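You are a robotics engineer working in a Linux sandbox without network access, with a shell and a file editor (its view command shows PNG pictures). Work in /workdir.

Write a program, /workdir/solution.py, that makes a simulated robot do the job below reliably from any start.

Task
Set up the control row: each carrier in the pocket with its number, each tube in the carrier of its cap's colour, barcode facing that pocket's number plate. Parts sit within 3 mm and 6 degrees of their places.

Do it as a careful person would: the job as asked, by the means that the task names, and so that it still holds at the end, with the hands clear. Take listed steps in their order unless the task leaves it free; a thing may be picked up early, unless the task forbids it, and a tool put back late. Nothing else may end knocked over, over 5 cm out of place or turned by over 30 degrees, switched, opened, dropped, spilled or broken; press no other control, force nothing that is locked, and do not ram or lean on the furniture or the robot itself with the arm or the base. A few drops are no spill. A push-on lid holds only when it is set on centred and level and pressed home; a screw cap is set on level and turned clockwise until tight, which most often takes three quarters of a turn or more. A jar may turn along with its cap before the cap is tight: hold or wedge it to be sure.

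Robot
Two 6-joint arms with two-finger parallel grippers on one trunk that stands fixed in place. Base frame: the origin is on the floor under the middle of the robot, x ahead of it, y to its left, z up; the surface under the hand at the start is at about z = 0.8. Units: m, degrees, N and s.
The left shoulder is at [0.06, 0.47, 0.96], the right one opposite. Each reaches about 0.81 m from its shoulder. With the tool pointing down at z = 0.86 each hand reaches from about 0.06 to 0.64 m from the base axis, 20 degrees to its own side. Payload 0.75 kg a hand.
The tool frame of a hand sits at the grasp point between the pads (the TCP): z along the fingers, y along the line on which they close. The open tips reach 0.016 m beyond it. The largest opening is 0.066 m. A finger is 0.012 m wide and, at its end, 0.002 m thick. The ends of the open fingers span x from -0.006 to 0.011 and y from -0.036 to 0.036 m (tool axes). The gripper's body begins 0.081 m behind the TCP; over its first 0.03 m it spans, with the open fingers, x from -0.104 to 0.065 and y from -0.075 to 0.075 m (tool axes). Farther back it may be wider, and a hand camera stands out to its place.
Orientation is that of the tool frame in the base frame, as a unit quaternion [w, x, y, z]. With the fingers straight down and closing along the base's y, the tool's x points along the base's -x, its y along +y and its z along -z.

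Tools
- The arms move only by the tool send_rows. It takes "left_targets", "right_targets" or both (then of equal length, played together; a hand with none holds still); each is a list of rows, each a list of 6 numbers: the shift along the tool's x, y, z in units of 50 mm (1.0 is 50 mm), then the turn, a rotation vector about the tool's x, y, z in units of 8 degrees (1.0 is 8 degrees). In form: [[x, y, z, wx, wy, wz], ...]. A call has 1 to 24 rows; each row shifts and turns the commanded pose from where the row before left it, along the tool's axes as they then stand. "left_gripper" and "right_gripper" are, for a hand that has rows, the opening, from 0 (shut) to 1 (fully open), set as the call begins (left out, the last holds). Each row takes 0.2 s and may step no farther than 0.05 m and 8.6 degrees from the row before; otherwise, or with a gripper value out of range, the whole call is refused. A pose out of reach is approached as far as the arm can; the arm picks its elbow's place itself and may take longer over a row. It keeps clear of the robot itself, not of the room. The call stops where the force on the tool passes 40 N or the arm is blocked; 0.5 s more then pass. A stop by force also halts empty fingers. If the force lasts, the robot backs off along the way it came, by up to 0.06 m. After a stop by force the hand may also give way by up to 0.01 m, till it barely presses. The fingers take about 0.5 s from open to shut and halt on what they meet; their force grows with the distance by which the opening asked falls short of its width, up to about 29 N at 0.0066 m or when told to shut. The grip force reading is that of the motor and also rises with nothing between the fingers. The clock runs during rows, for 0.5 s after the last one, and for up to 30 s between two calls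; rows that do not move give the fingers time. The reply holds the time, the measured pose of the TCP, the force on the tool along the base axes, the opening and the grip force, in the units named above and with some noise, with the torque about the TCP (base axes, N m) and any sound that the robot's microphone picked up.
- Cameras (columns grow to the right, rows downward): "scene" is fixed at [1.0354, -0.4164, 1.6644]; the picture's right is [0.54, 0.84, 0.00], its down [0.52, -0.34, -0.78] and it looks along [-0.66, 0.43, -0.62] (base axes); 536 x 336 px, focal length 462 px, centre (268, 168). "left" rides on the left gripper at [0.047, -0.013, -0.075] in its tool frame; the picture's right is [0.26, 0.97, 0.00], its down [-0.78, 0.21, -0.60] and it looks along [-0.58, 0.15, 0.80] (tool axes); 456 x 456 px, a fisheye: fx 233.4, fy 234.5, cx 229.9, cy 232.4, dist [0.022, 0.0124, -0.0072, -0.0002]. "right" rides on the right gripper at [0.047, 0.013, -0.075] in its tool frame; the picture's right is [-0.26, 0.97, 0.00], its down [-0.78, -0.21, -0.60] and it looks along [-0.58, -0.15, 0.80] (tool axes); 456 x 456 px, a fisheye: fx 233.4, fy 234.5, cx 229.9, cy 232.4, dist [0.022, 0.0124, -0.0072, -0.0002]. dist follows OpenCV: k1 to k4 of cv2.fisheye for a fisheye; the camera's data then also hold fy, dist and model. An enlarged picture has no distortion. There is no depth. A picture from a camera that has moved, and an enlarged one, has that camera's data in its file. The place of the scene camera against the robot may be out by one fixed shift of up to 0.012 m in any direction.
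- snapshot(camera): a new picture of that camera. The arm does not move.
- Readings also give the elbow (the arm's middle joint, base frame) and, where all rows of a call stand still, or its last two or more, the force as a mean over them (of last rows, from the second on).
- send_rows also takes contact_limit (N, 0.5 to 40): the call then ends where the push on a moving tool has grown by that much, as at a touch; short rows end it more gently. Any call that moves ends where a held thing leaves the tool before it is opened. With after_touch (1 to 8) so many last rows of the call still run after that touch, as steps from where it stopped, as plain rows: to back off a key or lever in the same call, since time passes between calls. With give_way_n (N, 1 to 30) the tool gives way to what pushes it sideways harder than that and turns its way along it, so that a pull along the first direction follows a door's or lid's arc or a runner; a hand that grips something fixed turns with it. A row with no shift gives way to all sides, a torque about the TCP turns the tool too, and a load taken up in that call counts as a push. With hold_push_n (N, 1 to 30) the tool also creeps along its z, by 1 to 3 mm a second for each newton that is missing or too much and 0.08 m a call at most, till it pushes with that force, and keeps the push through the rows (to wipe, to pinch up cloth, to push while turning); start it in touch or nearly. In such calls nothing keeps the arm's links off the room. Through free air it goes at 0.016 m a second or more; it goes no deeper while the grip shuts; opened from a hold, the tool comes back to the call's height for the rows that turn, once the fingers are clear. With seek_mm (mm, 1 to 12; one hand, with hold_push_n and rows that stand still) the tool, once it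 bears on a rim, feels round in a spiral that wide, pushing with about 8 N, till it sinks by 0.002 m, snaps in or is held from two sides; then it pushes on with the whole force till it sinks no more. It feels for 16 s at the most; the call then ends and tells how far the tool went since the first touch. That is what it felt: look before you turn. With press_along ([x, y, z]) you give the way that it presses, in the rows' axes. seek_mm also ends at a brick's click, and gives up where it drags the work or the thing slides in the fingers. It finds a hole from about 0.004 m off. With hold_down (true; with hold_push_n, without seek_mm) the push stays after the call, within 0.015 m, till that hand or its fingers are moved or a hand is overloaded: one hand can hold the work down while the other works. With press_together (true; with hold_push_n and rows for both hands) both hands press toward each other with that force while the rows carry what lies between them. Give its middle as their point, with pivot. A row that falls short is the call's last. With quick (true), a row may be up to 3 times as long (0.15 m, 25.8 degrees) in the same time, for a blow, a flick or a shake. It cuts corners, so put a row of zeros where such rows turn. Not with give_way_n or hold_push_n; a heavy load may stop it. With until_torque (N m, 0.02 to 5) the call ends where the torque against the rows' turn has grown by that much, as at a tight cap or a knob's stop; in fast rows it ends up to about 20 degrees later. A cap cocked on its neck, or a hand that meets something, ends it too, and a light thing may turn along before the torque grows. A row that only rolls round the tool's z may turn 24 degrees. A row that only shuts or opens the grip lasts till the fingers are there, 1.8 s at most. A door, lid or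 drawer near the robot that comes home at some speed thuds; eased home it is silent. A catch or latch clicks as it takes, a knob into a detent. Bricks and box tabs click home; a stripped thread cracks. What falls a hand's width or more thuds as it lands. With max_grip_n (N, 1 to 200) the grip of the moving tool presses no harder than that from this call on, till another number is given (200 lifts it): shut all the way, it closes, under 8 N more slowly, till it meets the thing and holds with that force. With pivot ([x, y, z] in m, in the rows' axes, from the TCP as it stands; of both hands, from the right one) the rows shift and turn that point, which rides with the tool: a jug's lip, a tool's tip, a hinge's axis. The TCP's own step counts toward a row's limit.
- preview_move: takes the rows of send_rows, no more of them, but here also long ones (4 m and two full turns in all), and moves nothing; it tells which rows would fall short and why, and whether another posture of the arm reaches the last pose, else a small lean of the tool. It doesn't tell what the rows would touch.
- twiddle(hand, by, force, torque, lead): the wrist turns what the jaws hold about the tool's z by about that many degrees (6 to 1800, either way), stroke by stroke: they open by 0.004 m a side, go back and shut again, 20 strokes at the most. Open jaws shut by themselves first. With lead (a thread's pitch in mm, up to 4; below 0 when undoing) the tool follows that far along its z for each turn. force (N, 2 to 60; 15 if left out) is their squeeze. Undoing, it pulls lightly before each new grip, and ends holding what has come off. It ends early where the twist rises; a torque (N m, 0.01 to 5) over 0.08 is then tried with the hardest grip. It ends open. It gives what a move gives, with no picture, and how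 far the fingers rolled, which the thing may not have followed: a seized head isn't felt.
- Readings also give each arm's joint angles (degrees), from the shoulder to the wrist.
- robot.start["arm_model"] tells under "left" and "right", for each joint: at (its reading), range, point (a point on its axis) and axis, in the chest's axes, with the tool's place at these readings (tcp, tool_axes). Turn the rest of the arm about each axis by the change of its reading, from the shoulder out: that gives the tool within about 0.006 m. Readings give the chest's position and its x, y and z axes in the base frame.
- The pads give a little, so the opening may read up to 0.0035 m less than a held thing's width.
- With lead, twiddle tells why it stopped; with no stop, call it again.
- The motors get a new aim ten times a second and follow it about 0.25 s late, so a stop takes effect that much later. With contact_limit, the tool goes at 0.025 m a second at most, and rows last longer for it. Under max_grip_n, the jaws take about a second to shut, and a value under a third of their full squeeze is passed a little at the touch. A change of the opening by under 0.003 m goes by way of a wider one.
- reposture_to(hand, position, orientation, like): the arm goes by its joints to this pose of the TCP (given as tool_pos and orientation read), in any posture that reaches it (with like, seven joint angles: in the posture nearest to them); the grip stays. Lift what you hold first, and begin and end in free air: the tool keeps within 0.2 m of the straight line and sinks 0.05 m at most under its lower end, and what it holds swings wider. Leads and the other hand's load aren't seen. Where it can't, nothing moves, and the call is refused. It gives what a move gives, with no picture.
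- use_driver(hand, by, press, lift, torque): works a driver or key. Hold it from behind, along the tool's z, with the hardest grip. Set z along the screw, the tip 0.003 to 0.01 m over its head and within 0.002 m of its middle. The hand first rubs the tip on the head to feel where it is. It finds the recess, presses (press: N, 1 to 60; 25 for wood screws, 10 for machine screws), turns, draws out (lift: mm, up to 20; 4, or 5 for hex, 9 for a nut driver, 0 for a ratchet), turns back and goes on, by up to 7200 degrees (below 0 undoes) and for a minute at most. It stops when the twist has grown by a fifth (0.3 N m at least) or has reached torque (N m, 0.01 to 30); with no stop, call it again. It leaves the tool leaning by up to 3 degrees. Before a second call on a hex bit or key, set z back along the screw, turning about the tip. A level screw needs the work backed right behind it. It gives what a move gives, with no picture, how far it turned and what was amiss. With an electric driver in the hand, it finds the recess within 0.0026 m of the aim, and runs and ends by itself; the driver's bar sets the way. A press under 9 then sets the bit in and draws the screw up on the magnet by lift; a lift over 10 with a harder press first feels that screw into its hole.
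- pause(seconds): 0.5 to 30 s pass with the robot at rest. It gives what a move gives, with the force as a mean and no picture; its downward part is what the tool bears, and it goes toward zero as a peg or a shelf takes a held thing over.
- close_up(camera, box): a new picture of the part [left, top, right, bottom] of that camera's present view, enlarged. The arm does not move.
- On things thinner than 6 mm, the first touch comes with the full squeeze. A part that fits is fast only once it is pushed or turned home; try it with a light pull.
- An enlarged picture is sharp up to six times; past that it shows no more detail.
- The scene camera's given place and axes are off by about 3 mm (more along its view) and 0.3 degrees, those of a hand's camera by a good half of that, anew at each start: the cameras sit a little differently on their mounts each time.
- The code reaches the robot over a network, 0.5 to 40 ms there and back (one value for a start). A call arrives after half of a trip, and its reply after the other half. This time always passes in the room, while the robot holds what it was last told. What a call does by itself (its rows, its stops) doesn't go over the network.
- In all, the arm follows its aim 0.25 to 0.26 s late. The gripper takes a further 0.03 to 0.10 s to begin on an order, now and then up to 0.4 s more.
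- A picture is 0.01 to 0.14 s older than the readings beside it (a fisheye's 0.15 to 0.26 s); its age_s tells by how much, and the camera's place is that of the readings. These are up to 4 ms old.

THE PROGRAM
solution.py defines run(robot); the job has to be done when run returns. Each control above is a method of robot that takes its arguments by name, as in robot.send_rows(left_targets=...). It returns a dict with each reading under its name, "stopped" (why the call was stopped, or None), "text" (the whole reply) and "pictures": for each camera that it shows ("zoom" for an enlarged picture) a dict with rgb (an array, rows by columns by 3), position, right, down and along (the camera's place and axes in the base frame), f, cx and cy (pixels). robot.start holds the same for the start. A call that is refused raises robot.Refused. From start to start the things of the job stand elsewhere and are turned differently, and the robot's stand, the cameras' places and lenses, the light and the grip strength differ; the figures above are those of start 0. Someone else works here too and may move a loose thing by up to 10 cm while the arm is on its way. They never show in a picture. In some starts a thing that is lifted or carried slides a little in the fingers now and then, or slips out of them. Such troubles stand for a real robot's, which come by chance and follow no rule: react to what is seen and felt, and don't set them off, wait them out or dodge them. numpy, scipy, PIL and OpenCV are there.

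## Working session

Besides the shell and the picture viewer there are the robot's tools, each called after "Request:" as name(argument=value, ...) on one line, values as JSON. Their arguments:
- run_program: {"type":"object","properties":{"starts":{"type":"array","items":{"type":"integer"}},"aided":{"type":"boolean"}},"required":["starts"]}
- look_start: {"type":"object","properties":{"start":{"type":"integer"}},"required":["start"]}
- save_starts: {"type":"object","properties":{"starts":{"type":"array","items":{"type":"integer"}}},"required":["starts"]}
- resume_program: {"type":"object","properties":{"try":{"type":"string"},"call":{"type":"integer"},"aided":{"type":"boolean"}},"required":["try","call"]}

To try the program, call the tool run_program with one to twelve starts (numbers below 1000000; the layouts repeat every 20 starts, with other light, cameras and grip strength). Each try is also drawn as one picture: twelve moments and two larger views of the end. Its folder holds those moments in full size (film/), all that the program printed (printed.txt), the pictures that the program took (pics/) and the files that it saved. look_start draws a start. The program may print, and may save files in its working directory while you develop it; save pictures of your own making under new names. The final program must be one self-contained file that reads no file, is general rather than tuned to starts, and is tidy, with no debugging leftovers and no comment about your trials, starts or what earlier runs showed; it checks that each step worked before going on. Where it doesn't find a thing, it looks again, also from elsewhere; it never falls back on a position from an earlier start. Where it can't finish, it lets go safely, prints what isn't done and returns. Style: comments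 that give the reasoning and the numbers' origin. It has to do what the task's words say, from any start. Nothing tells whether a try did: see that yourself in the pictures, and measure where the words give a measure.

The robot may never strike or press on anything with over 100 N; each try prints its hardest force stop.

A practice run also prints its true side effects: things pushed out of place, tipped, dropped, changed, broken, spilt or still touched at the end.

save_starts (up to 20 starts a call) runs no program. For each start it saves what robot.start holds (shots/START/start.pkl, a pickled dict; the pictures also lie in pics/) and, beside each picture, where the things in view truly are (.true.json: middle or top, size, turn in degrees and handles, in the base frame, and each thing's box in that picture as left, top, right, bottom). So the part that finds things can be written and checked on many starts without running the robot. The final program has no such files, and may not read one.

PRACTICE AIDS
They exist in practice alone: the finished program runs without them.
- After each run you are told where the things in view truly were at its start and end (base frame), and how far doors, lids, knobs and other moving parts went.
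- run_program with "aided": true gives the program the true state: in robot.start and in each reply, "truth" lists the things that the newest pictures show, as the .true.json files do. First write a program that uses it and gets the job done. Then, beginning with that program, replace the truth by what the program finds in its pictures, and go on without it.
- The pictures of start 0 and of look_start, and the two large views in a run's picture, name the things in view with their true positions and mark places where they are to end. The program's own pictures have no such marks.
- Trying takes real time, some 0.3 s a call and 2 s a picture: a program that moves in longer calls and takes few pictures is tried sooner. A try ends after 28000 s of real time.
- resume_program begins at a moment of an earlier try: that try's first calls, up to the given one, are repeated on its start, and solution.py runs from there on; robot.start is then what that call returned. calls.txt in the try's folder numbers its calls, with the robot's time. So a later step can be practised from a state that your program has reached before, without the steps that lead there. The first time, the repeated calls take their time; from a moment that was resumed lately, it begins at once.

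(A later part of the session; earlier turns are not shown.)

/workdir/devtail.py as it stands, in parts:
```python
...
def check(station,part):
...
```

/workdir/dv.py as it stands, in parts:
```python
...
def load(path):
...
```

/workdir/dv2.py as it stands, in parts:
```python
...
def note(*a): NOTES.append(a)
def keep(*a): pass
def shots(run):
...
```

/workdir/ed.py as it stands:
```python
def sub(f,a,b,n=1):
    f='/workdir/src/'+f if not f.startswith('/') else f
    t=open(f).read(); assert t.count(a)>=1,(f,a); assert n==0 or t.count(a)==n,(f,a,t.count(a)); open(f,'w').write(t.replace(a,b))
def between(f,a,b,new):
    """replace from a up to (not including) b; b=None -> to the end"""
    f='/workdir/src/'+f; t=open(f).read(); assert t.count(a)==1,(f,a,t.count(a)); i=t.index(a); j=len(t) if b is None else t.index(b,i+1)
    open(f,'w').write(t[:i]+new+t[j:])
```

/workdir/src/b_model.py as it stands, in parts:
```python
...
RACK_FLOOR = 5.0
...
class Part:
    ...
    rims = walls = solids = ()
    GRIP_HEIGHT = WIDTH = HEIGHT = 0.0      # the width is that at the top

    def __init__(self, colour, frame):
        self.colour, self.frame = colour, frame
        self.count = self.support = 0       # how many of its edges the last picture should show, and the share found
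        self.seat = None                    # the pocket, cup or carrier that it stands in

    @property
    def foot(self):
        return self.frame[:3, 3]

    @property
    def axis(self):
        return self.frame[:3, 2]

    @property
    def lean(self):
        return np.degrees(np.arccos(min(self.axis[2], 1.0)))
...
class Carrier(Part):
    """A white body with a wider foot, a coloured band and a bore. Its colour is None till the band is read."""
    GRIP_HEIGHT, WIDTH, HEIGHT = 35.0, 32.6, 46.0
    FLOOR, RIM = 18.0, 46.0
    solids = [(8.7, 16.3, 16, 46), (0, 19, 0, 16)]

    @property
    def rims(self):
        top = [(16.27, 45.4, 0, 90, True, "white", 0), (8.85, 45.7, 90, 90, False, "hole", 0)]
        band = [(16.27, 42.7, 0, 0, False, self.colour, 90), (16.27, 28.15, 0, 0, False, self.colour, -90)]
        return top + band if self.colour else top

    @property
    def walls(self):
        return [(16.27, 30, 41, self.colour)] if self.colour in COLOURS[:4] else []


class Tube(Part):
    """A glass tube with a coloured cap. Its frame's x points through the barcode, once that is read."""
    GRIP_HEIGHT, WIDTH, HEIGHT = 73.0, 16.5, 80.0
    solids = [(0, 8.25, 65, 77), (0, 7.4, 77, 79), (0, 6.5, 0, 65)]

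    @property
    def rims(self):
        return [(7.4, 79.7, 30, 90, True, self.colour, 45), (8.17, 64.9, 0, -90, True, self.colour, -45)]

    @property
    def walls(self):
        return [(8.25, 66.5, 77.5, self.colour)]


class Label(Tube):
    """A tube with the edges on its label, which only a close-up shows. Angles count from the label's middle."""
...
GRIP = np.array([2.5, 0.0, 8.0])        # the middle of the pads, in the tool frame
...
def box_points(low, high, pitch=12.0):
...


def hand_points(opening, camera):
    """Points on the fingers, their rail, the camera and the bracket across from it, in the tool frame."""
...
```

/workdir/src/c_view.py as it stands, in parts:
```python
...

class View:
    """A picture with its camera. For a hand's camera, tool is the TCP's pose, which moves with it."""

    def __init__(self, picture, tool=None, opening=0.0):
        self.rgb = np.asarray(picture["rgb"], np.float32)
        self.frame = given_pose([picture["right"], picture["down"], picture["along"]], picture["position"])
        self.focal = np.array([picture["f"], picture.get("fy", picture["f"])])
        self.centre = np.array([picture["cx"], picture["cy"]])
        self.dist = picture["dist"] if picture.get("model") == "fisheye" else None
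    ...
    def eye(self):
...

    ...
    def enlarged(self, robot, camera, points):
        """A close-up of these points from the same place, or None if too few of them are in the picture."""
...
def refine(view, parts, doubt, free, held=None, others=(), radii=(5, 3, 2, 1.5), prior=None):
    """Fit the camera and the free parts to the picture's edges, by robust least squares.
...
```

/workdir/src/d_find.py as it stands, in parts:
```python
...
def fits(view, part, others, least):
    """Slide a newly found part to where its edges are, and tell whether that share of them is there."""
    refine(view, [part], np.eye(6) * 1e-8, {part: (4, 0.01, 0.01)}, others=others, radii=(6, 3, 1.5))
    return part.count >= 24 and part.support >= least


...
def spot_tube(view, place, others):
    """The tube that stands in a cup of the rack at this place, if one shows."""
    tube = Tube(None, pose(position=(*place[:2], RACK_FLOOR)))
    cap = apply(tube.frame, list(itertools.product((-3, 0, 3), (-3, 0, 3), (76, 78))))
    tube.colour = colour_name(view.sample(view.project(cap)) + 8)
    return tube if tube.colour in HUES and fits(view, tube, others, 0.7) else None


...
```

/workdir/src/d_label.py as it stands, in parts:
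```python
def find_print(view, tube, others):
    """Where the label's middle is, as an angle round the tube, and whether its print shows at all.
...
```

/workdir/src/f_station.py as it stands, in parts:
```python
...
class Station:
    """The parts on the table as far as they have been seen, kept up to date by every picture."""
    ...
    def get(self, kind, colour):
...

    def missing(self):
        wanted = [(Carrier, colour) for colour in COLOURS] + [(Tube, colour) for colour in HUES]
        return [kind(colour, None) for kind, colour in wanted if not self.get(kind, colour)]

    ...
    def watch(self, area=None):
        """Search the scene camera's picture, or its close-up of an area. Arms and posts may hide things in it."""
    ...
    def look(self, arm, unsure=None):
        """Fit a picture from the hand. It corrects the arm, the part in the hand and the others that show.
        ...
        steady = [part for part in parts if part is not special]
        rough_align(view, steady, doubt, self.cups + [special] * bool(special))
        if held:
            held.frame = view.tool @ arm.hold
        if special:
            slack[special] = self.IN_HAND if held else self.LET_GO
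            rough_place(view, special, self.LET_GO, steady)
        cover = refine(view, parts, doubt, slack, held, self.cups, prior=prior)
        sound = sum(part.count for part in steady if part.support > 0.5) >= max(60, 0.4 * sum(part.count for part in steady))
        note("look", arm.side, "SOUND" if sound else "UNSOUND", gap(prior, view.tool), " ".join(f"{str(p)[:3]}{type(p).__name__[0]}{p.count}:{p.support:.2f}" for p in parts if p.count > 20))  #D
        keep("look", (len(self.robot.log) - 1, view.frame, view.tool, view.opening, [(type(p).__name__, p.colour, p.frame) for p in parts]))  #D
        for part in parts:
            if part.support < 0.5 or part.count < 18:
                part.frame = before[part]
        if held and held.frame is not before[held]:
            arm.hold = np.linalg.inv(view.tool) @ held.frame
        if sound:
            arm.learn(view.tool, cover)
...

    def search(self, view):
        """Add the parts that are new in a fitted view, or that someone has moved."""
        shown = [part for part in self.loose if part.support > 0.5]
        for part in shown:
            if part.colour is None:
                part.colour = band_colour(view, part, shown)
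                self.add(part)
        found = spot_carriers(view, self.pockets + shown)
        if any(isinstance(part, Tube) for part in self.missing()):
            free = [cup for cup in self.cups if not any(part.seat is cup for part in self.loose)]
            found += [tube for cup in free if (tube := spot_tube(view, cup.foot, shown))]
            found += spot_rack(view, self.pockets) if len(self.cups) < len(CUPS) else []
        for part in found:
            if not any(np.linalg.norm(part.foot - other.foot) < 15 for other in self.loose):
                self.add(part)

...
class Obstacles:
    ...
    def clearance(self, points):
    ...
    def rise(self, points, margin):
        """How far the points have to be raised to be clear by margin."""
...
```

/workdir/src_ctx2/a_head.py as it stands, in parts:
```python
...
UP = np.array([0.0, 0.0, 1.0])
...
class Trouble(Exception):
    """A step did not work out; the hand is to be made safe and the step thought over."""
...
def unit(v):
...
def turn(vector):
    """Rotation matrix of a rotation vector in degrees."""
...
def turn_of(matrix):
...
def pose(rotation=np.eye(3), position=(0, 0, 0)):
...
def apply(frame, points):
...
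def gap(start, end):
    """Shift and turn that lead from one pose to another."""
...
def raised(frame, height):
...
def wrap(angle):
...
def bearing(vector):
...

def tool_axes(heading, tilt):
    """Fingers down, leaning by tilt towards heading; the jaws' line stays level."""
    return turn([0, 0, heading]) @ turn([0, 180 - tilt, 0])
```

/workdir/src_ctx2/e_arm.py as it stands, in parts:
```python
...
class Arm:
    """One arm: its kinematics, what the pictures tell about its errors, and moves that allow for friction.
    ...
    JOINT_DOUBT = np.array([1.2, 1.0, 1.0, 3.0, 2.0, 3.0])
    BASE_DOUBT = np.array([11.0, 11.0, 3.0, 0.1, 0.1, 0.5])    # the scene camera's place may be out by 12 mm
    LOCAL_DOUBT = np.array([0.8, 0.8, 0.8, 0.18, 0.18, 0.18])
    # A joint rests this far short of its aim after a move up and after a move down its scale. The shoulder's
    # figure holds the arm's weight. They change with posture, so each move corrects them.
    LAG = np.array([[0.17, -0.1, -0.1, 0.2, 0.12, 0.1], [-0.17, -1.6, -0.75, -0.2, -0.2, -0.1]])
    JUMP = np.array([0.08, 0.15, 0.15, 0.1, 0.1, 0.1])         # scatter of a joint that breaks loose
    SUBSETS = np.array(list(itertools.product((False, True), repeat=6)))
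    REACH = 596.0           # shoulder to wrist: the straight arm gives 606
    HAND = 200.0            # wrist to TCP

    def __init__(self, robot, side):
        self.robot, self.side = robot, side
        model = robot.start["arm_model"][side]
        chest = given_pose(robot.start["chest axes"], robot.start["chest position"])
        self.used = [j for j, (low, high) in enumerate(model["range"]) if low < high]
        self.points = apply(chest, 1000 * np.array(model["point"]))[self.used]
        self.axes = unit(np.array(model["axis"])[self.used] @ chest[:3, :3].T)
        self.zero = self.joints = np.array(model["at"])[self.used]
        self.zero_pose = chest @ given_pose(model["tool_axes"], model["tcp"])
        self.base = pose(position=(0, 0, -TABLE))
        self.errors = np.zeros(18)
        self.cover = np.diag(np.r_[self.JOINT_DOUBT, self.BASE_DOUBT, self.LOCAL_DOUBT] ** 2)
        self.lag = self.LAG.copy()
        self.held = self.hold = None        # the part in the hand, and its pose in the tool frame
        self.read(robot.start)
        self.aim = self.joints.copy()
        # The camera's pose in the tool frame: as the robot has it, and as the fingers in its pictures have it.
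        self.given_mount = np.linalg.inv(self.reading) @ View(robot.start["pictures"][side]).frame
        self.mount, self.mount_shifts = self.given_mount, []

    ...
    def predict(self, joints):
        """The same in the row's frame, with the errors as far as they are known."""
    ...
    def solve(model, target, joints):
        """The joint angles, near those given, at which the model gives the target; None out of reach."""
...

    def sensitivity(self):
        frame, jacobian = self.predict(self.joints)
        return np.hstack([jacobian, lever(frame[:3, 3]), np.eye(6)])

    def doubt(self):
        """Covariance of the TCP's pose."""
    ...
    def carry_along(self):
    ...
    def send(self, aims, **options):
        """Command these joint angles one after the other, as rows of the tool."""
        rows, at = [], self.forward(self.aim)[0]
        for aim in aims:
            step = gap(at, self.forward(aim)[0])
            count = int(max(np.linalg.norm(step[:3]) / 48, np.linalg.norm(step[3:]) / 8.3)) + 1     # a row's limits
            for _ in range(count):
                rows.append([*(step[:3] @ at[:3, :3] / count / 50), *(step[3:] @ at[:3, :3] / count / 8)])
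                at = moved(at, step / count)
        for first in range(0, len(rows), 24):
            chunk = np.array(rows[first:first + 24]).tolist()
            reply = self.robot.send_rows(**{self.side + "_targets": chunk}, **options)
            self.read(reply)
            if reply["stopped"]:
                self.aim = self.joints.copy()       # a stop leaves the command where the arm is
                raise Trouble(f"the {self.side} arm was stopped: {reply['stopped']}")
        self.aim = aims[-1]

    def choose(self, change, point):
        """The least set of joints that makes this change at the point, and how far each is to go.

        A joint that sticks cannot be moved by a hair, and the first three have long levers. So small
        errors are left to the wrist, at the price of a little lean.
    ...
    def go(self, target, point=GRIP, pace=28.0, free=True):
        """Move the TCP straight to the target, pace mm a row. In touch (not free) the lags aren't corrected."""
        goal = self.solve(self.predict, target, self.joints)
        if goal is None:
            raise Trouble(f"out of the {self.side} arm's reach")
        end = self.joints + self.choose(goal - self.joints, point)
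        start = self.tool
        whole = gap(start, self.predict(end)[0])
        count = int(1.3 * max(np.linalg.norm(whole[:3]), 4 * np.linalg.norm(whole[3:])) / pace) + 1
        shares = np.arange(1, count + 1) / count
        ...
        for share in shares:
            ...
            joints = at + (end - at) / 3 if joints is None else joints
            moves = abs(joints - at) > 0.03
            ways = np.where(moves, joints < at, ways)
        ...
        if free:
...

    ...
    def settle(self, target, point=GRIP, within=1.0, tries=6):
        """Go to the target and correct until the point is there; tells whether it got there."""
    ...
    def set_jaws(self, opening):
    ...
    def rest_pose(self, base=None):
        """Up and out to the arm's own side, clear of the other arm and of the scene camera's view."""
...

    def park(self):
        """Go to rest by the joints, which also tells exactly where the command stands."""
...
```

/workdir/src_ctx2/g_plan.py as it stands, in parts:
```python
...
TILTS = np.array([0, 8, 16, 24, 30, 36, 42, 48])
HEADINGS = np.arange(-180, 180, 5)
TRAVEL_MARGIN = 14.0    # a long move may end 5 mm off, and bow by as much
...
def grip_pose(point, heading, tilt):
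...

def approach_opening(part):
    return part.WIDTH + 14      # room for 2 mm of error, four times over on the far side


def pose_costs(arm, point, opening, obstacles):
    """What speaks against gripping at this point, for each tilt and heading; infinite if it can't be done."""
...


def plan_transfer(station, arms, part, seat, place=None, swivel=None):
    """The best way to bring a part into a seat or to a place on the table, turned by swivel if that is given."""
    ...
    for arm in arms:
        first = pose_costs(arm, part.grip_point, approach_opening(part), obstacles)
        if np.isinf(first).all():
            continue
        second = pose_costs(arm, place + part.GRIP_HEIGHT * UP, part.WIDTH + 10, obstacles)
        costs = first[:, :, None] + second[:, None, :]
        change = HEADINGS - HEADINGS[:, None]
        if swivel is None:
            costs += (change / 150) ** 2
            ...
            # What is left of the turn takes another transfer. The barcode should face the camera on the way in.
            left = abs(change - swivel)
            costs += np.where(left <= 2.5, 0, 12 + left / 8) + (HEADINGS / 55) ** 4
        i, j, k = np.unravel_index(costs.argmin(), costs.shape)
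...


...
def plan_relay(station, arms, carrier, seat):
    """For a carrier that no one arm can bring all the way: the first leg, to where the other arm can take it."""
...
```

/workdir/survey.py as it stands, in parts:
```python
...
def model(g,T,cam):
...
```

```bash
cd /workdir; python3 - <<'E'
from ed import *
sub('a_head.py','''    return turn([0, 0, heading]) @ turn([0, 180 - tilt, 0])
''','''    return turn([0, 0, heading]) @ turn([0, 180 - tilt, 0])


def heading_of(tool):
    return wrap(bearing(tool[:3, 1]) - 90)
''')
sub('e_arm.py','''        self.points = apply(chest''','''        self.range = np.array(model["range"])[self.used].T
        self.points = apply(chest''')
sub('e_arm.py','''    REACH = 596.0           # shoulder to wrist: the straight arm gives 606
''','''    STRAIGHT = 606.0        # shoulder to wrist, by two links of about the same length
    REACH = 596.0
''')
sub('e_arm.py','''    def sensitivity(self):''','''    def strain(self, tools):
        """For an array of TCP poses: the wrist's distance from the shoulder, and the least turn that a joint has left."""
        wrist = tools[..., :3, 3] - self.HAND * tools[..., :3, 2] - self.shoulder
        stretch = np.linalg.norm(wrist, axis=-1)
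        climb, bend = np.arcsin(wrist[..., 2] / stretch), np.arccos(np.minimum(stretch / self.STRAIGHT, 1))
        forearm = unit(wrist * [1, 1, 0]) * np.cos(climb - bend)[..., None] + UP * np.sin(climb - bend)[..., None]
        pitch = angle_between(forearm, tools[..., :3, 2])
        roll = angle_between(np.cross(forearm, tools[..., :3, 2]), tools[..., :3, 1])
        shoulder = 78.7 - np.degrees(climb + bend)      # at its zero, the upper arm leans forward by 11.3 degrees
        _, most_shoulder, _, _, most_pitch, most_roll = self.range[1]
        # A nearly straight wrist counts as an end, since its two rolls would whirl round there.
        return stretch, np.min([most_shoulder - shoulder + 6, most_pitch - pitch, pitch - 15, most_roll - roll], 0)

    def path(self, start, target, pace):
        """Poses on the straight way, eased in and out. The hand turns round the front, as its roll ends behind."""
        def heading(tool):
            outward = bearing(tool[:3, 3] - self.shoulder)
            return outward + wrap(heading_of(tool) - outward)

        swing, shift = heading(target) - heading(start), target[:3, 3] - start[:3, 3]
        rest = turn_of(turn(-swing * UP) @ target[:3, :3] @ start[:3, :3].T)
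        count = int(1.3 * max(np.linalg.norm(shift), 4 * np.hypot(swing, np.linalg.norm(rest))) / pace) + 1
        shares = np.arange(1, count + 1) / count
        shares -= 0.3 * np.sin(2 * np.pi * shares) / (2 * np.pi)
        return shares, [pose(turn(share * swing * UP) @ turn(share * rest) @ start[:3, :3], start[:3, 3] + share * shift)
                        for share in shares]

    def sensitivity(self):''')
sub('a_head.py','''def tool_axes(''','''def angle_between(first, second):
    return np.degrees(np.arccos(np.clip((unit(first) * unit(second)).sum(-1), -1, 1)))


def tool_axes(''')
between('e_arm.py','''        goal = self.solve(self.predict, target, self.joints)''','''            moves = abs(joints - at)''','''        shares, tools = self.path(self.tool, target, pace)
        route = [self.joints]
        for tool in tools:
            route.append(self.solve(self.predict, tool, route[-1]))
            if route[-1] is None or (route[-1] < self.range[0] + 2).any() or (route[-1] > self.range[1] - 2).any():
                raise Trouble(f"the {self.side} arm does not reach there")
        end = self.joints + self.choose(route[-1] - self.joints, point)
        whole = gap(self.tool, target)  #D
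        at, aim, aims, ways = self.joints, self.aim, [], np.full(6, -1)
        for joints in route[1:] + shares[:, None] * (end - route[-1]):
''')
sub('e_arm.py','''        self.aim = aims[-1]
''','''        self.aim = aims[-1]
        if abs(self.aim - self.joints).max() > 8:
            # Rows count from the command, so no more of them can be sent till it is known again.
            self.reposture(raised(self.reading, 20), self.joints)
            raise Trouble(f"the {self.side} arm did not follow")
''')
between('e_arm.py','    def park(self):',None,'''    def reposture(self, target, near):
        """Go to a pose in the base frame by the joints, which also tells exactly where the command stands."""
        self.aim = self.solve(self.forward, target, near)
        like = np.zeros(7)
        like[self.used] = self.aim
        x, y, z, w = Rotation.from_matrix(target[:3, :3]).as_quat().tolist()
        self.read(self.robot.reposture_to(hand=self.side, position=(target[:3, 3] / 1000).tolist(), orientation=[w, x, y, z],
                                          like=like.tolist()))

    def park(self):
        self.reposture(self.rest_pose(np.eye(4)), self.zero)

''')
# ---- station
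sub('b_model.py','''    @property
    def rims(self):
        return [(7.4''','''    def __init__(self, colour, frame):
        super().__init__(colour, frame)
        self.read = False       # whether the frame's x is measured, and not just a guess

    @property
    def swivel(self):
        """The turn that makes the barcode face the number plate."""
        return wrap(180 - bearing(self.frame[:3, 0]))

    @property
    def rims(self):
        return [(7.4''')
sub('b_model.py','''Its frame's x points through the barcode, once that is read."""''','''Its frame's x points through the middle of its barcode label."""''')
sub('d_find.py','''Tube(None, pose(position=(*place[:2], RACK_FLOOR)))''','''Tube(None, pose(turn(180 * UP), (*place[:2], RACK_FLOOR)))''')
sub('f_station.py','''        sound = sum(part.count for part in steady if part.support > 0.5) >= max(60, 0.4 * sum(part.count for part in steady))
''','''        # While the arm is little known, a few edges could be the wrong ones.
        least = max(20 if np.trace(doubt[:3, :3]) < 3 ** 2 else 60, 0.4 * sum(part.count for part in steady))
        sound = sum(part.count for part in steady if part.support > 0.5) >= least
''')
sub('f_station.py','''    def search(self, view):''','''    def inspect(self, arm, view, tube, slack):
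        """Fit a tube and its label in a close-up of a fitted view. Tells whether the tube showed."""
        corners = apply(tube.frame, list(itertools.product((-11, 11), (-11, 11), (24, 82))))
        view = view.enlarged(self.robot, arm.side, corners)
        if view is None:
            return False
        others = [part for part in self.cups + self.loose if part is not tube]
        keep_zoom(view, tube, others, arm.held is tube)  #D
        fitted = Tube(tube.colour, tube.frame)
        refine(view, [fitted], FIXED, {fitted: slack}, others=others, radii=(16, 8, 4, 2))
        angle, shows = find_print(view, fitted, others)
        if shows:
            fitted = Label(tube.colour, fitted.frame @ pose(turn(UP * angle)))
            refine(view, [fitted], FIXED, {fitted: (*slack[:2], max(slack[2], 1.5), 6)}, others=others)
        facing = abs(bearing(apply(np.linalg.inv(fitted.frame), view.eye)))
        note("inspect", tube, angle, shows, fitted.count, fitted.support, gap(tube.frame, fitted.frame), "facing", facing)  #D
        if fitted.count < 12 or fitted.support < 0.5:
            return False
        if shows and facing < 75:       # seen more flatly, text can pass for bars
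            tube.frame, tube.read = fitted.frame, True
        else:
            change = 0 if angle is None or tube.read else angle
            tube.frame = fitted.frame @ pose(turn(UP * (change - angle if shows else change)))
        if arm.held is tube:
            arm.hold = np.linalg.inv(view.tool) @ tube.frame
            arm.carry_along()
        return True

    def search(self, view):''')
sub('c_view.py','''class View:''','''FIXED = np.eye(6) * 1e-8        # the doubt of a camera that is not to move in a fit


class View:''')
sub('d_find.py','np.eye(6) * 1e-8','FIXED'); sub('e_arm.py','np.eye(6) * 1e-8','FIXED')
# ---- planning
between('g_plan.py','def pose_costs(','def plan_transfer','''def pose_costs(arm, point, part, obstacles):
    """What speaks against gripping the part at this point, for each tilt and heading; infinite if it can't be done."""
    tools = GRIPS.copy()
    tools[..., :3, 3] += point
    higher = tools.copy()
    higher[..., 2, 3] += 70         # on the way in and out
    stretch, spare = np.stack([arm.strain(tools), arm.strain(higher)], 1)
    stretch, spare = stretch.max(0), spare.min(0)
    hand, room = hand_points(open_width(part), arm.mount[:3, 3]), np.zeros(stretch.shape)
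    possible = (stretch < arm.REACH) & (spare > 9)
    room[possible] = [obstacles.clearance(apply(tool, hand)) for tool in tools[possible]]
    sideways = wrap(HEADINGS - bearing(point - arm.shoulder))
    # A nearly straight arm moves coarsely, and a tilt lets the camera see the part's side.
    costs = (((TILTS[:, None] - part.BEST_TILT) / 20) ** 2 + (sideways / 80) ** 2
             + (np.maximum(stretch - 555, 0) / 28) ** 2 + (np.maximum(13 - room, 0) / 5) ** 2)
    return np.where(room > 3.5, costs, np.inf)


''')
sub('g_plan.py','''def approach_opening(part):
    return part.WIDTH + 14      # room for 2 mm of error, four times over on the far side
''','''GRIPS = np.array([[grip_pose(np.zeros(3), heading, tilt) for heading in HEADINGS] for tilt in TILTS])


def open_width(part):
    return part.WIDTH + 13      # a move ends up to 3 mm off, and the pictures may be out by as much
''')
sub('g_plan.py','part.grip_point, approach_opening(part), obstacles','part.grip_point, part, obstacles')
sub('g_plan.py','UP, part.WIDTH + 10, obstacles','UP, part, obstacles')
sub('g_plan.py','''        change = HEADINGS - HEADINGS[:, None]
''','''        change = wrap(HEADINGS - HEADINGS[:, None])
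''')
sub('g_plan.py','left = abs(change - swivel)','left = abs(wrap(change - swivel))')
sub('g_plan.py','(HEADINGS / 55) ** 4','(HEADINGS / 50) ** 4')
sub('b_model.py','''    FLOOR, RIM = 18.0, 46.0
''','''    FLOOR, RIM = 18.0, 46.0
    BEST_TILT = 12.0
''')
sub('b_model.py','''73.0, 16.5, 80.0
''','''73.0, 16.5, 80.0
    BEST_TILT = 26.0
''')
E
cat > src/h_job.py <<'E'

# ---------------------------------------------------------------- the job

class Job:
    def __init__(self, robot):
        self.station = Station(robot)
        self.arms = [Arm(robot, side) for side in ("left", "right")]
        self.busy = None        # the arm that is out over the table

    # ------------------------------------------------------------ getting about

    def use(self, arm):
        """Make way for this arm, or for none."""
        if self.busy not in (None, arm):
            self.travel(self.busy, self.busy.rest_pose())
        self.busy = arm

    def load_points(self, arm):
        points = hand_points(arm.opening, arm.mount[:3, 3])
        if arm.held:
            _, radius, _, _ = arm.held.solids[-1]
            points = np.vstack([points, apply(arm.hold, box_points((-radius, -radius, 0), (radius, radius, 20), 20.0))])
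        return points

    def travel(self, arm, target):
        """Up as far as need be, across, and down to the target."""
        start, points, obstacles = arm.tool, self.load_points(arm), self.station.obstacles(arm.held)
        path = [start, *arm.path(start, target, 12.0)[1]]
        rises = np.array([obstacles.rise(apply(tool, points), TRAVEL_MARGIN) for tool in path])
        level = max(tool[2, 3] + rise for tool, rise in zip(path, rises))
        note("travel", arm.side, start[:3, 3], target[:3, 3], rises.max(), level)  #D
        if level > 300:
            raise Trouble("the frame's post is in the way")
        if rises.max() > 2:
            for tool in (start, target):
                if level > tool[2, 3] + 2:
                    arm.go(raised(tool, level - tool[2, 3]))
        arm.go(target)

    def survey(self, arm, place, sideways=0):
        """Look down on a place from high enough to see a hand's breadth round it."""
        self.use(arm)
        offset = np.array([*place, 170.0]) - arm.shoulder
        offset[:2] *= min(1.0, 520 / np.hypot(*offset[:2]))
        self.travel(arm, pose(tool_axes(bearing(offset) * 0.6 + sideways, 10), arm.shoulder + offset))
        return self.station.look(arm)

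    # ------------------------------------------------------------ one transfer

    def sight(self, arm, part):
        """Look, and make sure that the part is where the hand is about to take it."""
        expected = part.foot
        view = self.station.look(arm)
        if part not in self.station.loose or part.support < 0.5 or np.linalg.norm(part.foot - expected) > 8:
            self.station.forget(part)
            raise Trouble(f"the {part} is not where it was")
        check(self.station, part)  #D
        return view

    def take(self, plan):
        """Pick the part up. Tells False, with the part untouched, if a closer look calls for another plan."""
        arm, part, station = plan.arm, plan.part, self.station

        def grip(height=0.0):
            return raised(grip_pose(part.grip_point, plan.first, plan.tilt), height)

        over = part.HEIGHT - part.GRIP_HEIGHT + 10      # the fingertips pass the part's top here
        arm.set_jaws(open_width(part))
        self.travel(arm, grip(over + 22))
        view = self.sight(arm, part)
        if isinstance(part, Tube):
            guess, read = part.swivel, part.read
            station.inspect(arm, view, part, station.RESTING)
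            check(self.station, part)  #D
            if part.read and not read and abs(wrap(part.swivel - guess)) > 4:
                return False
        arm.go(grip(over + 6))
        arm.settle(grip(over + 6), within=2.0)
        self.sight(arm, part)
        if station.obstacles(part).clearance(apply(grip(), self.load_points(arm))) < 2:
            return False
        arm.go(grip(4), pace=10)
        self.sight(arm, part)
        if not arm.settle(grip(), within=1.0) and np.linalg.norm(arm.miss(grip())[:3]) > 3.5:
            raise Trouble(f"the hand does not get round the {part}")
        arm.set_jaws(0)
        note("SHUT", part, arm.opening, arm.miss(grip()))  #D
        if not part.WIDTH - 4.5 < arm.opening < part.WIDTH + 1.5:
            raise Trouble(f"the fingers did not close on the {part}")
        arm.held, arm.hold = part, np.linalg.inv(arm.tool) @ part.frame
        seat, part.seat = part.seat, None
        arm.go(raised(arm.tool, seat.RIM - seat.FLOOR + 12 if seat else 14), pace=10)
        self.check_hold(arm)
        return True

    def check_hold(self, arm):
        part = arm.held
        if arm.opening < part.WIDTH - 4.5:
            raise Trouble(f"the {part} slipped out of the fingers")
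        view = self.station.look(arm)
        if isinstance(part, Tube):
            self.station.inspect(arm, view, part, self.station.IN_HAND)
        note("HOLD", part, arm.opening, apply(np.linalg.inv(arm.tool), part.grip_point) - GRIP, part.axis, part.support)  #D
        check(self.station, part)  #D

    def set_down(self, plan):
        arm, part, seat = plan.arm, plan.part, plan.seat
        depth = seat.RIM - seat.FLOOR if seat else 0.0

        def place():
            return seat.foot + seat.FLOOR * UP if seat else plan.place

        def tool_at(height):
            """The tool's pose for the part upright and that far over its place."""
            tool = turn(np.degrees(np.cross(part.axis, UP))) @ arm.tool[:3, :3]
            swing = wrap(plan.second - heading_of(tool))
            if isinstance(part, Tube):
                swing += np.clip(wrap(part.swivel - swing), -10, 10)
            rotation = turn(UP * swing) @ tool
            return pose(rotation, place() + height * UP - rotation @ arm.hold[:3, 3])

        def height():
            return part.foot[2] - place()[2]

        self.travel(arm, tool_at(depth + TRAVEL_MARGIN + 2))
        self.check_hold(arm)
        for _ in range(4):
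            arm.go(tool_at(depth + 7), arm.hold[:3, 3], pace=10)
            self.check_hold(arm)
            for _ in range(6):
                miss = arm.miss(tool_at(height()), arm.hold[:3, 3])
                if np.hypot(*miss[:2]) < 1.0 and np.linalg.norm(miss[3:]) < 2 and height() < depth + 6:
                    break
                arm.go(tool_at(np.clip(height() - 1, depth + 1.5, depth + 4)), arm.hold[:3, 3])
            for _ in range(int(depth / 4) + 5):
                before = height()
                arm.go(tool_at(max(before - 6, -4)), arm.hold[:3, 3], pace=6, free=False)
                note("down", height())  #D
                if height() > before - 1.0:
                    break
            self.check_hold(arm)
            note("DOWN", height())  #D
            if height() < 2.0:
                break
        arm.held = None
        arm.set_jaws(open_width(part))
        part.seat = seat
        arm.go(raised(arm.tool, part.HEIGHT - part.GRIP_HEIGHT + 24), pace=10)
        view = self.station.look(arm, unsure=part)
        if isinstance(part, Tube):
            self.station.inspect(arm, view, part, self.station.LET_GO)
        note("PLACED", part, part.foot - place(), part.lean, part.support, getattr(part, "swivel", 0.0))  #D
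        check(self.station, part)  #D
        part.frame = pose(turn(np.degrees(np.cross(part.axis, UP))) @ part.frame[:3, :3], (*part.foot[:2], place()[2]))

    def recover(self):
        """Make the busy hand safe after a trouble."""
        arm = self.busy
        if arm.held and arm.opening < arm.held.WIDTH - 4.5:
            self.station.forget(arm.held)
            arm.held = None
        if not arm.held:
            arm.set_jaws(max(arm.opening + 10, 30))
        arm.go(raised(arm.tool, max(120 - arm.tool[2, 3], 5)))
        self.station.look(arm)

    # ------------------------------------------------------------ the whole

    def prepare(self):
        station = self.station
        for arm in self.arms:
            arm.park()
        station.watch([(-230, 70), (-250, 0)])
        station.watch([(-230, 70), (0, 270)])
        for arm in self.arms:
            arm.base = station.base
        for arm, side in zip(self.arms[::-1], (-1, 1)):
            self.survey(arm, (-60, 110 * side))
            self.survey(arm, (-100, 30 * side), -25 * side)

    def next_transfer(self):
        station, plans = self.station, []
        for carrier in station.loose:
            if isinstance(carrier, Carrier) and carrier.colour and carrier.seat is None:
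                pocket = station.get(Pocket, carrier.colour)
                plan = plan_transfer(station, self.arms, carrier, pocket)
                plans += [plan] if plan and plan.cost < 8 else [plan, plan_relay(station, self.arms, carrier, pocket)]
        for tube in station.loose if not any(plans) else ():
            carrier = station.get(Carrier, tube.colour)
            if isinstance(tube, Tube) and carrier and carrier.seat and (tube.seat is not carrier or not tube.read or abs(tube.swivel) > 3):
                plans.append(plan_transfer(station, self.arms, tube, carrier, swivel=tube.swivel))
        return min(filter(None, plans), key=lambda plan: plan.cost + 2 * (plan.arm is not self.busy), default=None)

    def run(self):
        station = self.station
        self.prepare()
        lookouts = list(itertools.product((-190, -70), (-200, -70, 70, 200)))
        for _ in range(40):
            try:
                if station.missing() and lookouts:
                    note("MISSING", *station.missing())  #D
                    place = lookouts.pop()
                    self.survey(self.arms[place[1] < 0], place)
                    continue
                plan = self.next_transfer()
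                if plan is None:
                    break
                note("PLAN", plan.part, plan.arm.side, plan.seat, plan.place, "cost", plan.cost, "tilt", plan.tilt, plan.first, plan.second)  #D
                self.use(plan.arm)
                if self.take(plan):
                    self.set_down(plan)
            except Trouble as trouble:
                print(trouble)
                note("TROUBLE", trouble)  #D
                self.recover()
                if self.busy.held:
                    self.set_down(plan)
        self.use(None)


def run(robot):
    Job(robot).run()
E
python3 - <<'E'
from ed import *
sub('f_station.py','''    def missing(self):''','''    def forget(self, part):
        self.loose = [other for other in self.loose if other is not part]

    def missing(self):''')
E
cat >> devtail.py <<'E'

def keep_zoom(view,tube,others,held):
    yaw=[t['yaw'] for k in (-2,-1) for t in _robot[0].log[k][2].get('truth',[]) if t['name']==tube.colour+' capped control tube']
    d=dict(view.__dict__); d['rgb']=d['rgb'].astype(np.uint8)
    keep('zoom',(f"{len(_robot[0].log)-1} {'held' if held else 'rest'}",d,tube.colour,tube.frame,yaw[-1] if yaw else None,[(type(p).__name__,p.colour,p.frame) for p in others]))
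E
sed -i 's/^def keep(\*a): pass/def keep(*a): pass\ndef keep_zoom(*a): pass\ndef check(*a): pass/' dv2.py
python3 build.py; cat > t_strain.py <<'E'
exec(open('/workdir/dv2.py').read())
class R: start=pickle.load(open('shots/0/start.pkl','rb'))
rs=np.random.default_rng(0)
for side in('left','right'):
    a=Arm(R,side)
    for k in range(5):
        q=a.zero+rs.normal(size=6)*[20,15,15,30,20,60]; T=a.predict(q)[0]
        print(side,q,a.strain(T),70-q[1]+6,126-q[4],175-abs(q[5]))
st=Station(R); st.base=a.base
t=time.time(); C=pose_costs(a,np.array([350,-100,35.]),Carrier('red',None),st.obstacles()); print(time.time()-t,np.isfinite(C).sum())
E
python3 t_strain.py
```

```text
1502 lines
left [52.77  4.88 93.19  3.1  79.68 71.77] (np.float64(457.59410956802947), np.float64(45.81539811039306)) 71.12157294936952 46.32338746322222 103.23429670543092
left [ 76.34  21.07  73.02 -38.01  77.92  52.55] (np.float64(519.9168838060331), np.float64(47.82176777237153)) 54.93378555306137 48.07548925074704 122.45044123916539
left [  3.76   3.58  64.89 -22.02  79.5   31.09] (np.float64(540.6758907532374), np.float64(46.258538413066006)) 72.42187495898818 46.495179657146195 143.90800938214926
left [58.49 22.5  81.65 40.94 77.09 71.16] (np.float64(495.1399197581305), np.float64(48.597139299176405)) 53.502299458359836 48.91389346973227 103.83939579441882
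left [ 68.33   8.27  72.43 -27.7   81.24  63.28] (np.float64(521.5740047012035), np.float64(44.46874533873104)) 67.72981553358687 44.76451651334678 111.71829259179704
right [34.09 24.11 58.36 16.28 97.29 75.35] (np.float64(555.4310841906902), np.float64(28.471312244060655)) 51.8876336230757 28.70681754987318 99.64763745760472
right [ 41.2   25.31  72.51  44.85  67.82 144.87] (np.float64(521.3935296668674), np.float64(29.824028846996782)) 50.69420450539154 58.18131064208241 30.134573515656257
right [ 81.2   38.97  64.72  -9.37 122.16 171.65] (np.float64(541.3188078852406), np.float64(3.361501384242615)) 37.03032898949359 3.8395863292608254 3.354501013002107
right [ 90.31  46.98  66.11 -36.2   92.91  93.42] (np.float64(537.7657947444538), np.float64(29.405756876063656)) 29.02344352898445 33.089082662401665 81.58150389541984
right [28.51 33.18 67.2  20.93 69.32 14.33] (np.float64(534.9367054509637), np.float64(43.26077764388529)) 42.823169097269876 56.682359335143786 160.6721543223421
0.07746124267578125 0
```

Request:
run_program(starts=[1,2,3,4,5,6], aided=true)

```text
start 1: the program ran to its end; ended at 307 s after 228 calls; force stops 0; side effects: none; picture: runs/013_start1/film.png
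truly, at the start (base frame, m): red banded carrier middle [0.356, 0.022, 0.823], turned 85.0 degrees; yellow banded carrier middle [0.343, 0.256, 0.823], turned 84.0 degrees; green banded carrier middle [0.361, -0.092, 0.823], turned 119.0 degrees; blue banded carrier middle [0.48, 0.24, 0.823], turned -71.0 degrees; grey banded carrier middle [0.357, 0.192, 0.823], turned -33.0 degrees; red capped control tube middle [0.305, -0.078, 0.845], turned -40.0 degrees; yellow capped control tube middle [0.305, -0.166, 0.845], turned -125.0 degrees; green capped control tube middle [0.305, -0.034, 0.845], turned -80.0 degrees; blue capped control tube middle [0.305, -0.122, 0.845], turned -155.0 degrees; flat-top tube carrier middle [0.559, -0.546, 0.913], turned -65.0 degrees; far left drawer middle [0.378, -0.006, 0.626], slid to 0.0 (shut 0.0, open 0.36); funnel-mouth tube carrier middle [0.61, -0.539, 0.913], turned -80.0 degrees
truly, at the end (base frame, m): red banded carrier middle [0.468, 0.136, 0.828], turned 96.0 degrees; yellow banded carrier middle [0.459, 0.078, 0.828], turned 79.0 degrees; green banded carrier middle [0.361, -0.092, 0.823], turned 119.0 degrees; blue banded carrier middle [0.48, 0.24, 0.823], turned -71.0 degrees; grey banded carrier middle [0.357, 0.192, 0.823], turned -33.0 degrees; red capped control tube middle [0.305, -0.078, 0.845], turned -40.0 degrees; yellow capped control tube middle [0.305, -0.166, 0.845], turned -125.0 degrees; green capped control tube middle [0.305, -0.034, 0.845], turned -80.0 degrees; blue capped control tube middle [0.305, -0.122, 0.845], turned -155.0 degrees; flat-top tube carrier middle [0.559, -0.546, 0.913], turned -65.0 degrees; sample tube middle [0.61, -0.539, 0.946], turned -30.0 degrees; funnel-mouth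 tube carrier middle [0.61, -0.539, 0.913], turned -80.0 degrees
truly, parts that move: far left drawer slides from 0 (shut) to 360 (open) mm: 0 at the start, 0 to 0 on the way, 0 at the end; middle left drawer slides from 0 (shut) to 360 (open) mm: 0 at the start, 0 to 0 on the way, 0 at the end
the frame's post is in the way
the frame's post is in the way
the frame's post is in the way
the frame's post is in the way
the frame's post is in the way
the frame's post is in the way
the frame's post is in the way
the frame's post is in the way
the frame's post is in the way
the frame's post is in the way
the frame's post is in the way
the frame's post is in the way
the frame's post is in the way
the frame's post is in the way
the frame's post is in the way
the frame's post is in the way
the frame's post is in the way
the frame's post is in the way
the frame's post is in the way
the frame's post is in the way
the frame's post is in the way
the frame's post is in the way
the frame's post is in the way
the frame's post is in the way
the frame's post is in the way
the frame's post is in the way
the frame's post is in the way
the frame's post is in the way
the frame's post is in the way
the frame's post is in the way
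the frame's post is in the way
the frame's post is in the way
the frame's post is in the way
the frame's post is in the way
the frame's post is in the way
the frame's post is in the way
the frame's post is in the way
the frame's post is in the way

start 2: the program ran to its end; ended at 269 s after 200 calls; force stops 0; side effects: none; picture: runs/013_start2/film.png
truly, at the start (base frame, m): red banded carrier middle [0.321, 0.108, 0.823], turned 48.0 degrees; yellow banded carrier middle [0.382, 0.274, 0.823], turned 130.0 degrees; green banded carrier middle [0.38, 0.195, 0.823], turned 97.0 degrees; blue banded carrier middle [0.512, 0.322, 0.823], turned -157.0 degrees; grey banded carrier middle [0.49, 0.259, 0.823], turned -99.0 degrees; red capped control tube middle [0.355, -0.028, 0.845], turned -40.0 degrees; yellow capped control tube middle [0.355, -0.116, 0.845], turned -125.0 degrees; green capped control tube middle [0.355, 0.016, 0.845], turned -80.0 degrees; blue capped control tube middle [0.355, -0.072, 0.845], turned -155.0 degrees
truly, at the end (base frame, m): red banded carrier middle [0.185, 0.106, 0.064], turned 84.0 degrees; yellow banded carrier middle [0.509, 0.127, 0.828], turned 128.0 degrees; green banded carrier middle [0.506, 0.069, 0.828], turned 88.0 degrees; blue banded carrier middle [0.512, 0.322, 0.823], turned -157.0 degrees; grey banded carrier middle [0.49, 0.259, 0.823], turned -99.0 degrees; red capped control tube middle [0.355, -0.028, 0.845], turned -40.0 degrees; yellow capped control tube middle [0.355, -0.116, 0.845], turned -125.0 degrees; green capped control tube middle [0.355, 0.016, 0.845], turned -80.0 degrees; blue capped control tube middle [0.355, -0.072, 0.845], turned -155.0 degrees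; flat-top tube carrier middle [0.609, -0.496, 0.913], turned -65.0 degrees; sample tube middle [0.66, -0.489, 0.946], turned -30.0 degrees; funnel-mouth tube carrier middle [0.66, -0.489, 0.913], turned -80.0 degrees
truly, parts that move: far left drawer slides from 0 (shut) to 360 (open) mm: 0 at the start, 0 to 0 on the way, 0 at the end
the left arm was stopped: stopped in row 1 (left hand): the held thing left the tool; the commanded pose is now the measured one
the frame's post is in the way
the frame's post is in the way
the frame's post is in the way
the frame's post is in the way
the frame's post is in the way
the frame's post is in the way
the frame's post is in the way
the frame's post is in the way
the frame's post is in the way
the frame's post is in the way
the frame's post is in the way
the frame's post is in the way
the frame's post is in the way
the frame's post is in the way
the frame's post is in the way
the frame's post is in the way
the frame's post is in the way
the frame's post is in the way
the frame's post is in the way
the frame's post is in the way
the frame's post is in the way
)
    ~~~~~~~~~~~^^^^^^^^^^^^^^^^^^^^^^
  File "solution.py", line 1266, in travel
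    raise Trouble("the frame's post is in the way")
<run_path>.Trouble: the frame's post is in the way

During handling of the above exception, another exception occurred:

Traceback (most recent call last):
  File "solution.py", line 1482, in run
    try: (globals().get('probe') or _real)(r)
         ~~~~~~~~~~~~~~~~~~~~~~~~~~~~~~~~~^^^
  File "solution.py", line 1455, in run
    Job(robot).run()
    ~~~~~~~~~~~~~~^^
  File "solution.py", line 1448, in run
    self.recover()
    ~~~~~~~~~~~~^^
  File "solution.py", line 1397, in recover
    arm.go(raised(arm.tool, max(120 - arm.tool[2, 3], 5)))
    ~~~~~~^^^^^^^^^^^^^^^^^^^^^^^^^^^^^^^^^^^^^^^^^^^^^^^^
  File "solution.py", line 922, in go
    raise Trouble(f"the {self.side} arm does not reach there")
<run_path>.Trouble: the left arm does not reach there

start 3: the program ran to its end; ended at 398 s after 324 calls; force stops 0; side effects: none; picture: runs/013_start3/film.png
truly, at the start (base frame, m): red banded carrier middle [0.339, 0.081, 0.823], turned -82.0 degrees; yellow banded carrier middle [0.458, 0.236, 0.823], turned 101.0 degrees; green banded carrier middle [0.38, 0.236, 0.823], turned 71.0 degrees; blue banded carrier middle [0.359, 0.009, 0.823], turned 42.0 degrees; grey banded carrier middle [0.39, -0.144, 0.823], turned -9.0 degrees; red capped control tube middle [0.305, -0.078, 0.845], turned -40.0 degrees; yellow capped control tube middle [0.305, -0.166, 0.845], turned -125.0 degrees; green capped control tube middle [0.305, -0.034, 0.845], turned -80.0 degrees; blue capped control tube middle [0.305, -0.122, 0.845], turned -155.0 degrees; far left drawer middle [0.378, -0.006, 0.626], slid to 0.0 (shut 0.0, open 0.36)
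truly, at the end (base frame, m): red banded carrier middle [0.467, 0.135, 0.828], turned -72.0 degrees; yellow banded carrier middle [0.457, 0.077, 0.828], turned 80.0 degrees; green banded carrier middle [0.455, 0.019, 0.828], turned 57.0 degrees; blue banded carrier middle [0.457, -0.037, 0.828], turned -9.0 degrees; grey banded carrier middle [0.468, -0.095, 0.828], turned -24.0 degrees; red capped control tube middle [0.467, 0.134, 0.863], turned -90.0 degrees; yellow capped control tube middle [0.459, 0.076, 0.863], turned -91.0 degrees; green capped control tube middle [0.455, 0.018, 0.863], turned -91.0 degrees; blue capped control tube middle [0.457, -0.037, 0.863], turned -91.0 degrees; flat-top tube carrier middle [0.559, -0.546, 0.913], turned -65.0 degrees; sample tube middle [0.61, -0.539, 0.946], turned -30.0 degrees; funnel-mouth tube carrier middle [0.61, -0.539, 0.913], turned -80.0 degrees; middle left drawer middle [0.378, -0.485, 0.626], slid to 0.0 (shut 0.0, open 0.36)
truly, parts that move: far left drawer slides from 0 (shut) to 360 (open) mm: 0 at the start, 0 to 0 on the way, 0 at the end; middle left drawer slides from 0 (shut) to 360 (open) mm: 0 at the start, 0 to 0 on the way, 0 at the end

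start 4: the program ran to its end; ended at 282 s after 231 calls; force stops 0; side effects: none; picture: runs/013_start4/film.png
truly, at the start (base frame, m): red banded carrier middle [0.445, 0.212, 0.823], turned -88.0 degrees; yellow banded carrier middle [0.541, 0.203, 0.823], turned 39.0 degrees; green banded carrier middle [0.402, 0.151, 0.823], turned -1.0 degrees; blue banded carrier middle [0.403, 0.041, 0.823], turned -140.0 degrees; grey banded carrier middle [0.414, -0.069, 0.823], turned 49.0 degrees; red capped control tube middle [0.355, -0.128, 0.845], turned -40.0 degrees; yellow capped control tube middle [0.355, -0.216, 0.845], turned -125.0 degrees; green capped control tube middle [0.355, -0.084, 0.845], turned -80.0 degrees; blue capped control tube middle [0.355, -0.172, 0.845], turned -155.0 degrees; flat-top tube carrier middle [0.609, -0.596, 0.913], turned -65.0 degrees; sample tube middle [0.66, -0.589, 0.946], turned -30.0 degrees; far left drawer middle [0.428, -0.056, 0.626], slid to 0.0 (shut 0.0, open 0.36); funnel-mouth tube carrier middle [0.66, -0.589, 0.913], turned -80.0 degrees
truly, at the end (base frame, m): red banded carrier middle [0.518, 0.085, 0.828], turned -93.0 degrees; yellow banded carrier middle [0.541, 0.203, 0.823], turned 39.0 degrees; green banded carrier middle [0.506, -0.031, 0.828], turned 13.0 degrees; blue banded carrier middle [0.509, -0.087, 0.828], turned -149.0 degrees; grey banded carrier middle [0.518, -0.145, 0.828], turned -12.0 degrees; red capped control tube middle [0.355, -0.128, 0.845], turned -40.0 degrees; yellow capped control tube middle [0.355, -0.216, 0.845], turned -125.0 degrees; green capped control tube middle [0.355, -0.084, 0.845], turned -80.0 degrees; blue capped control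 tube middle [0.355, -0.172, 0.845], turned -155.0 degrees; flat-top tube carrier middle [0.609, -0.596, 0.913], turned -65.0 degrees; sample tube middle [0.66, -0.589, 0.946], turned -30.0 degrees; funnel-mouth tube carrier middle [0.66, -0.589, 0.913], turned -80.0 degrees
truly, parts that move: far left drawer slides from 0 (shut) to 360 (open) mm: 0 at the start, 0 to 0 on the way, 0 at the end
the frame's post is in the way
the frame's post is in the way
the frame's post is in the way
the frame's post is in the way
the frame's post is in the way
the frame's post is in the way
the frame's post is in the way
the frame's post is in the way
the frame's post is in the way
the frame's post is in the way
the frame's post is in the way
the frame's post is in the way
the frame's post is in the way
the frame's post is in the way
the frame's post is in the way
the frame's post is in the way
the frame's post is in the way
the frame's post is in the way
the frame's post is in the way
the frame's post is in the way
the frame's post is in the way
the frame's post is in the way
the frame's post is in the way
the frame's post is in the way
the frame's post is in the way
the frame's post is in the way
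the frame's post is in the way
)
    ~~~~~~~~~~~^^^^^^^^^^^^^^^^^^^^^^
  File "solution.py", line 1266, in travel
    raise Trouble("the frame's post is in the way")
<run_path>.Trouble: the frame's post is in the way

During handling of the above exception, another exception occurred:

Traceback (most recent call last):
  File "solution.py", line 1482, in run
    try: (globals().get('probe') or _real)(r)
         ~~~~~~~~~~~~~~~~~~~~~~~~~~~~~~~~~^^^
  File "solution.py", line 1455, in run
    Job(robot).run()
    ~~~~~~~~~~~~~~^^
  File "solution.py", line 1448, in run
    self.recover()
    ~~~~~~~~~~~~^^
  File "solution.py", line 1397, in recover
    arm.go(raised(arm.tool, max(120 - arm.tool[2, 3], 5)))
    ~~~~~~^^^^^^^^^^^^^^^^^^^^^^^^^^^^^^^^^^^^^^^^^^^^^^^^
  File "solution.py", line 922, in go
    raise Trouble(f"the {self.side} arm does not reach there")
<run_path>.Trouble: the left arm does not reach there

start 5: the program ran to its end; ended at 459 s after 354 calls; force stops 0; side effects: none; picture: runs/013_start5/film.png
truly, at the start (base frame, m): red banded carrier middle [0.347, 0.131, 0.823], turned 63.0 degrees; yellow banded carrier middle [0.364, 0.264, 0.823], turned -145.0 degrees; green banded carrier middle [0.368, -0.15, 0.823], turned -36.0 degrees; blue banded carrier middle [0.28, 0.103, 0.823], turned -112.0 degrees; grey banded carrier middle [0.349, 0.057, 0.823], turned -126.0 degrees; red capped control tube middle [0.305, -0.078, 0.845], turned -40.0 degrees; yellow capped control tube middle [0.305, -0.166, 0.845], turned -125.0 degrees; green capped control tube middle [0.305, -0.034, 0.845], turned -80.0 degrees; blue capped control tube middle [0.305, -0.122, 0.845], turned -155.0 degrees; flat-top tube carrier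 middle [0.559, -0.546, 0.913], turned -65.0 degrees; far left drawer middle [0.378, -0.006, 0.626], slid to 0.0 (shut 0.0, open 0.36)
truly, at the end (base frame, m): red banded carrier middle [0.467, 0.135, 0.828], turned 73.0 degrees; yellow banded carrier middle [0.457, 0.077, 0.828], turned -163.0 degrees; green banded carrier middle [0.456, 0.02, 0.828], turned -61.0 degrees; blue banded carrier middle [0.458, -0.037, 0.828], turned -123.0 degrees; grey banded carrier middle [0.468, -0.095, 0.828], turned -146.0 degrees; red capped control tube middle [0.467, 0.135, 0.863], turned -89.0 degrees; yellow capped control tube middle [0.458, 0.077, 0.863], turned -88.0 degrees; green capped control tube middle [0.456, 0.019, 0.863], turned -90.0 degrees; blue capped control tube middle [0.458, -0.038, 0.863], turned -90.0 degrees; flat-top tube carrier middle [0.559, -0.546, 0.913], turned -65.0 degrees; sample tube middle [0.61, -0.539, 0.946], turned -30.0 degrees; funnel-mouth tube carrier middle [0.61, -0.539, 0.913], turned -80.0 degrees; middle left drawer middle [0.378, -0.485, 0.626], slid to 0.0 (shut 0.0, open 0.36)
truly, parts that move: far left drawer slides from 0 (shut) to 360 (open) mm: 0 at the start, 0 to 0 on the way, 0 at the end; middle left drawer slides from 0 (shut) to 360 (open) mm: 0 at the start, 0 to 0 on the way, 0 at the end

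start 6: the program ran to its end; ended at 495 s after 400 calls; force stops 0; side effects: none; picture: runs/013_start6/film.png
truly, at the start (base frame, m): red banded carrier middle [0.364, 0.016, 0.823], turned -2.0 degrees; yellow banded carrier middle [0.284, 0.029, 0.823], turned 166.0 degrees; green banded carrier middle [0.36, -0.049, 0.823], turned 31.0 degrees; blue banded carrier middle [0.301, 0.141, 0.823], turned -35.0 degrees; grey banded carrier middle [0.388, 0.187, 0.823], turned 147.0 degrees; red capped control tube middle [0.305, -0.128, 0.845], turned -40.0 degrees; yellow capped control tube middle [0.305, -0.216, 0.845], turned -125.0 degrees; green capped control tube middle [0.305, -0.084, 0.845], turned -80.0 degrees; blue capped control tube middle [0.305, -0.172, 0.845], turned -155.0 degrees
truly, at the end (base frame, m): red banded carrier middle [0.467, 0.085, 0.828], turned 7.0 degrees; yellow banded carrier middle [0.457, 0.027, 0.828], turned 174.0 degrees; green banded carrier middle [0.456, -0.029, 0.828], turned -24.0 degrees; blue banded carrier middle [0.457, -0.088, 0.828], turned -51.0 degrees; grey banded carrier middle [0.468, -0.145, 0.828], turned 112.0 degrees; red capped control tube middle [0.466, 0.085, 0.863], turned -91.0 degrees; yellow capped control tube middle [0.457, 0.027, 0.863], turned -90.0 degrees; green capped control tube middle [0.456, -0.03, 0.863], turned -91.0 degrees; blue capped control tube middle [0.456, -0.088, 0.863], turned -91.0 degrees; flat-top tube carrier middle [0.559, -0.596, 0.913], turned -65.0 degrees; sample tube middle [0.61, -0.589, 0.946], turned -30.0 degrees; funnel-mouth tube carrier middle [0.61, -0.589, 0.913], turned -80.0 degrees
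truly, parts that move: far left drawer slides from 0 (shut) to 360 (open) mm: 0 at the start, 0 to 0 on the way, 0 at the end; middle left drawer slides from 0 (shut) to 360 (open) mm: 0 at the start, 0 to 0 on the way, 0 at the end
```

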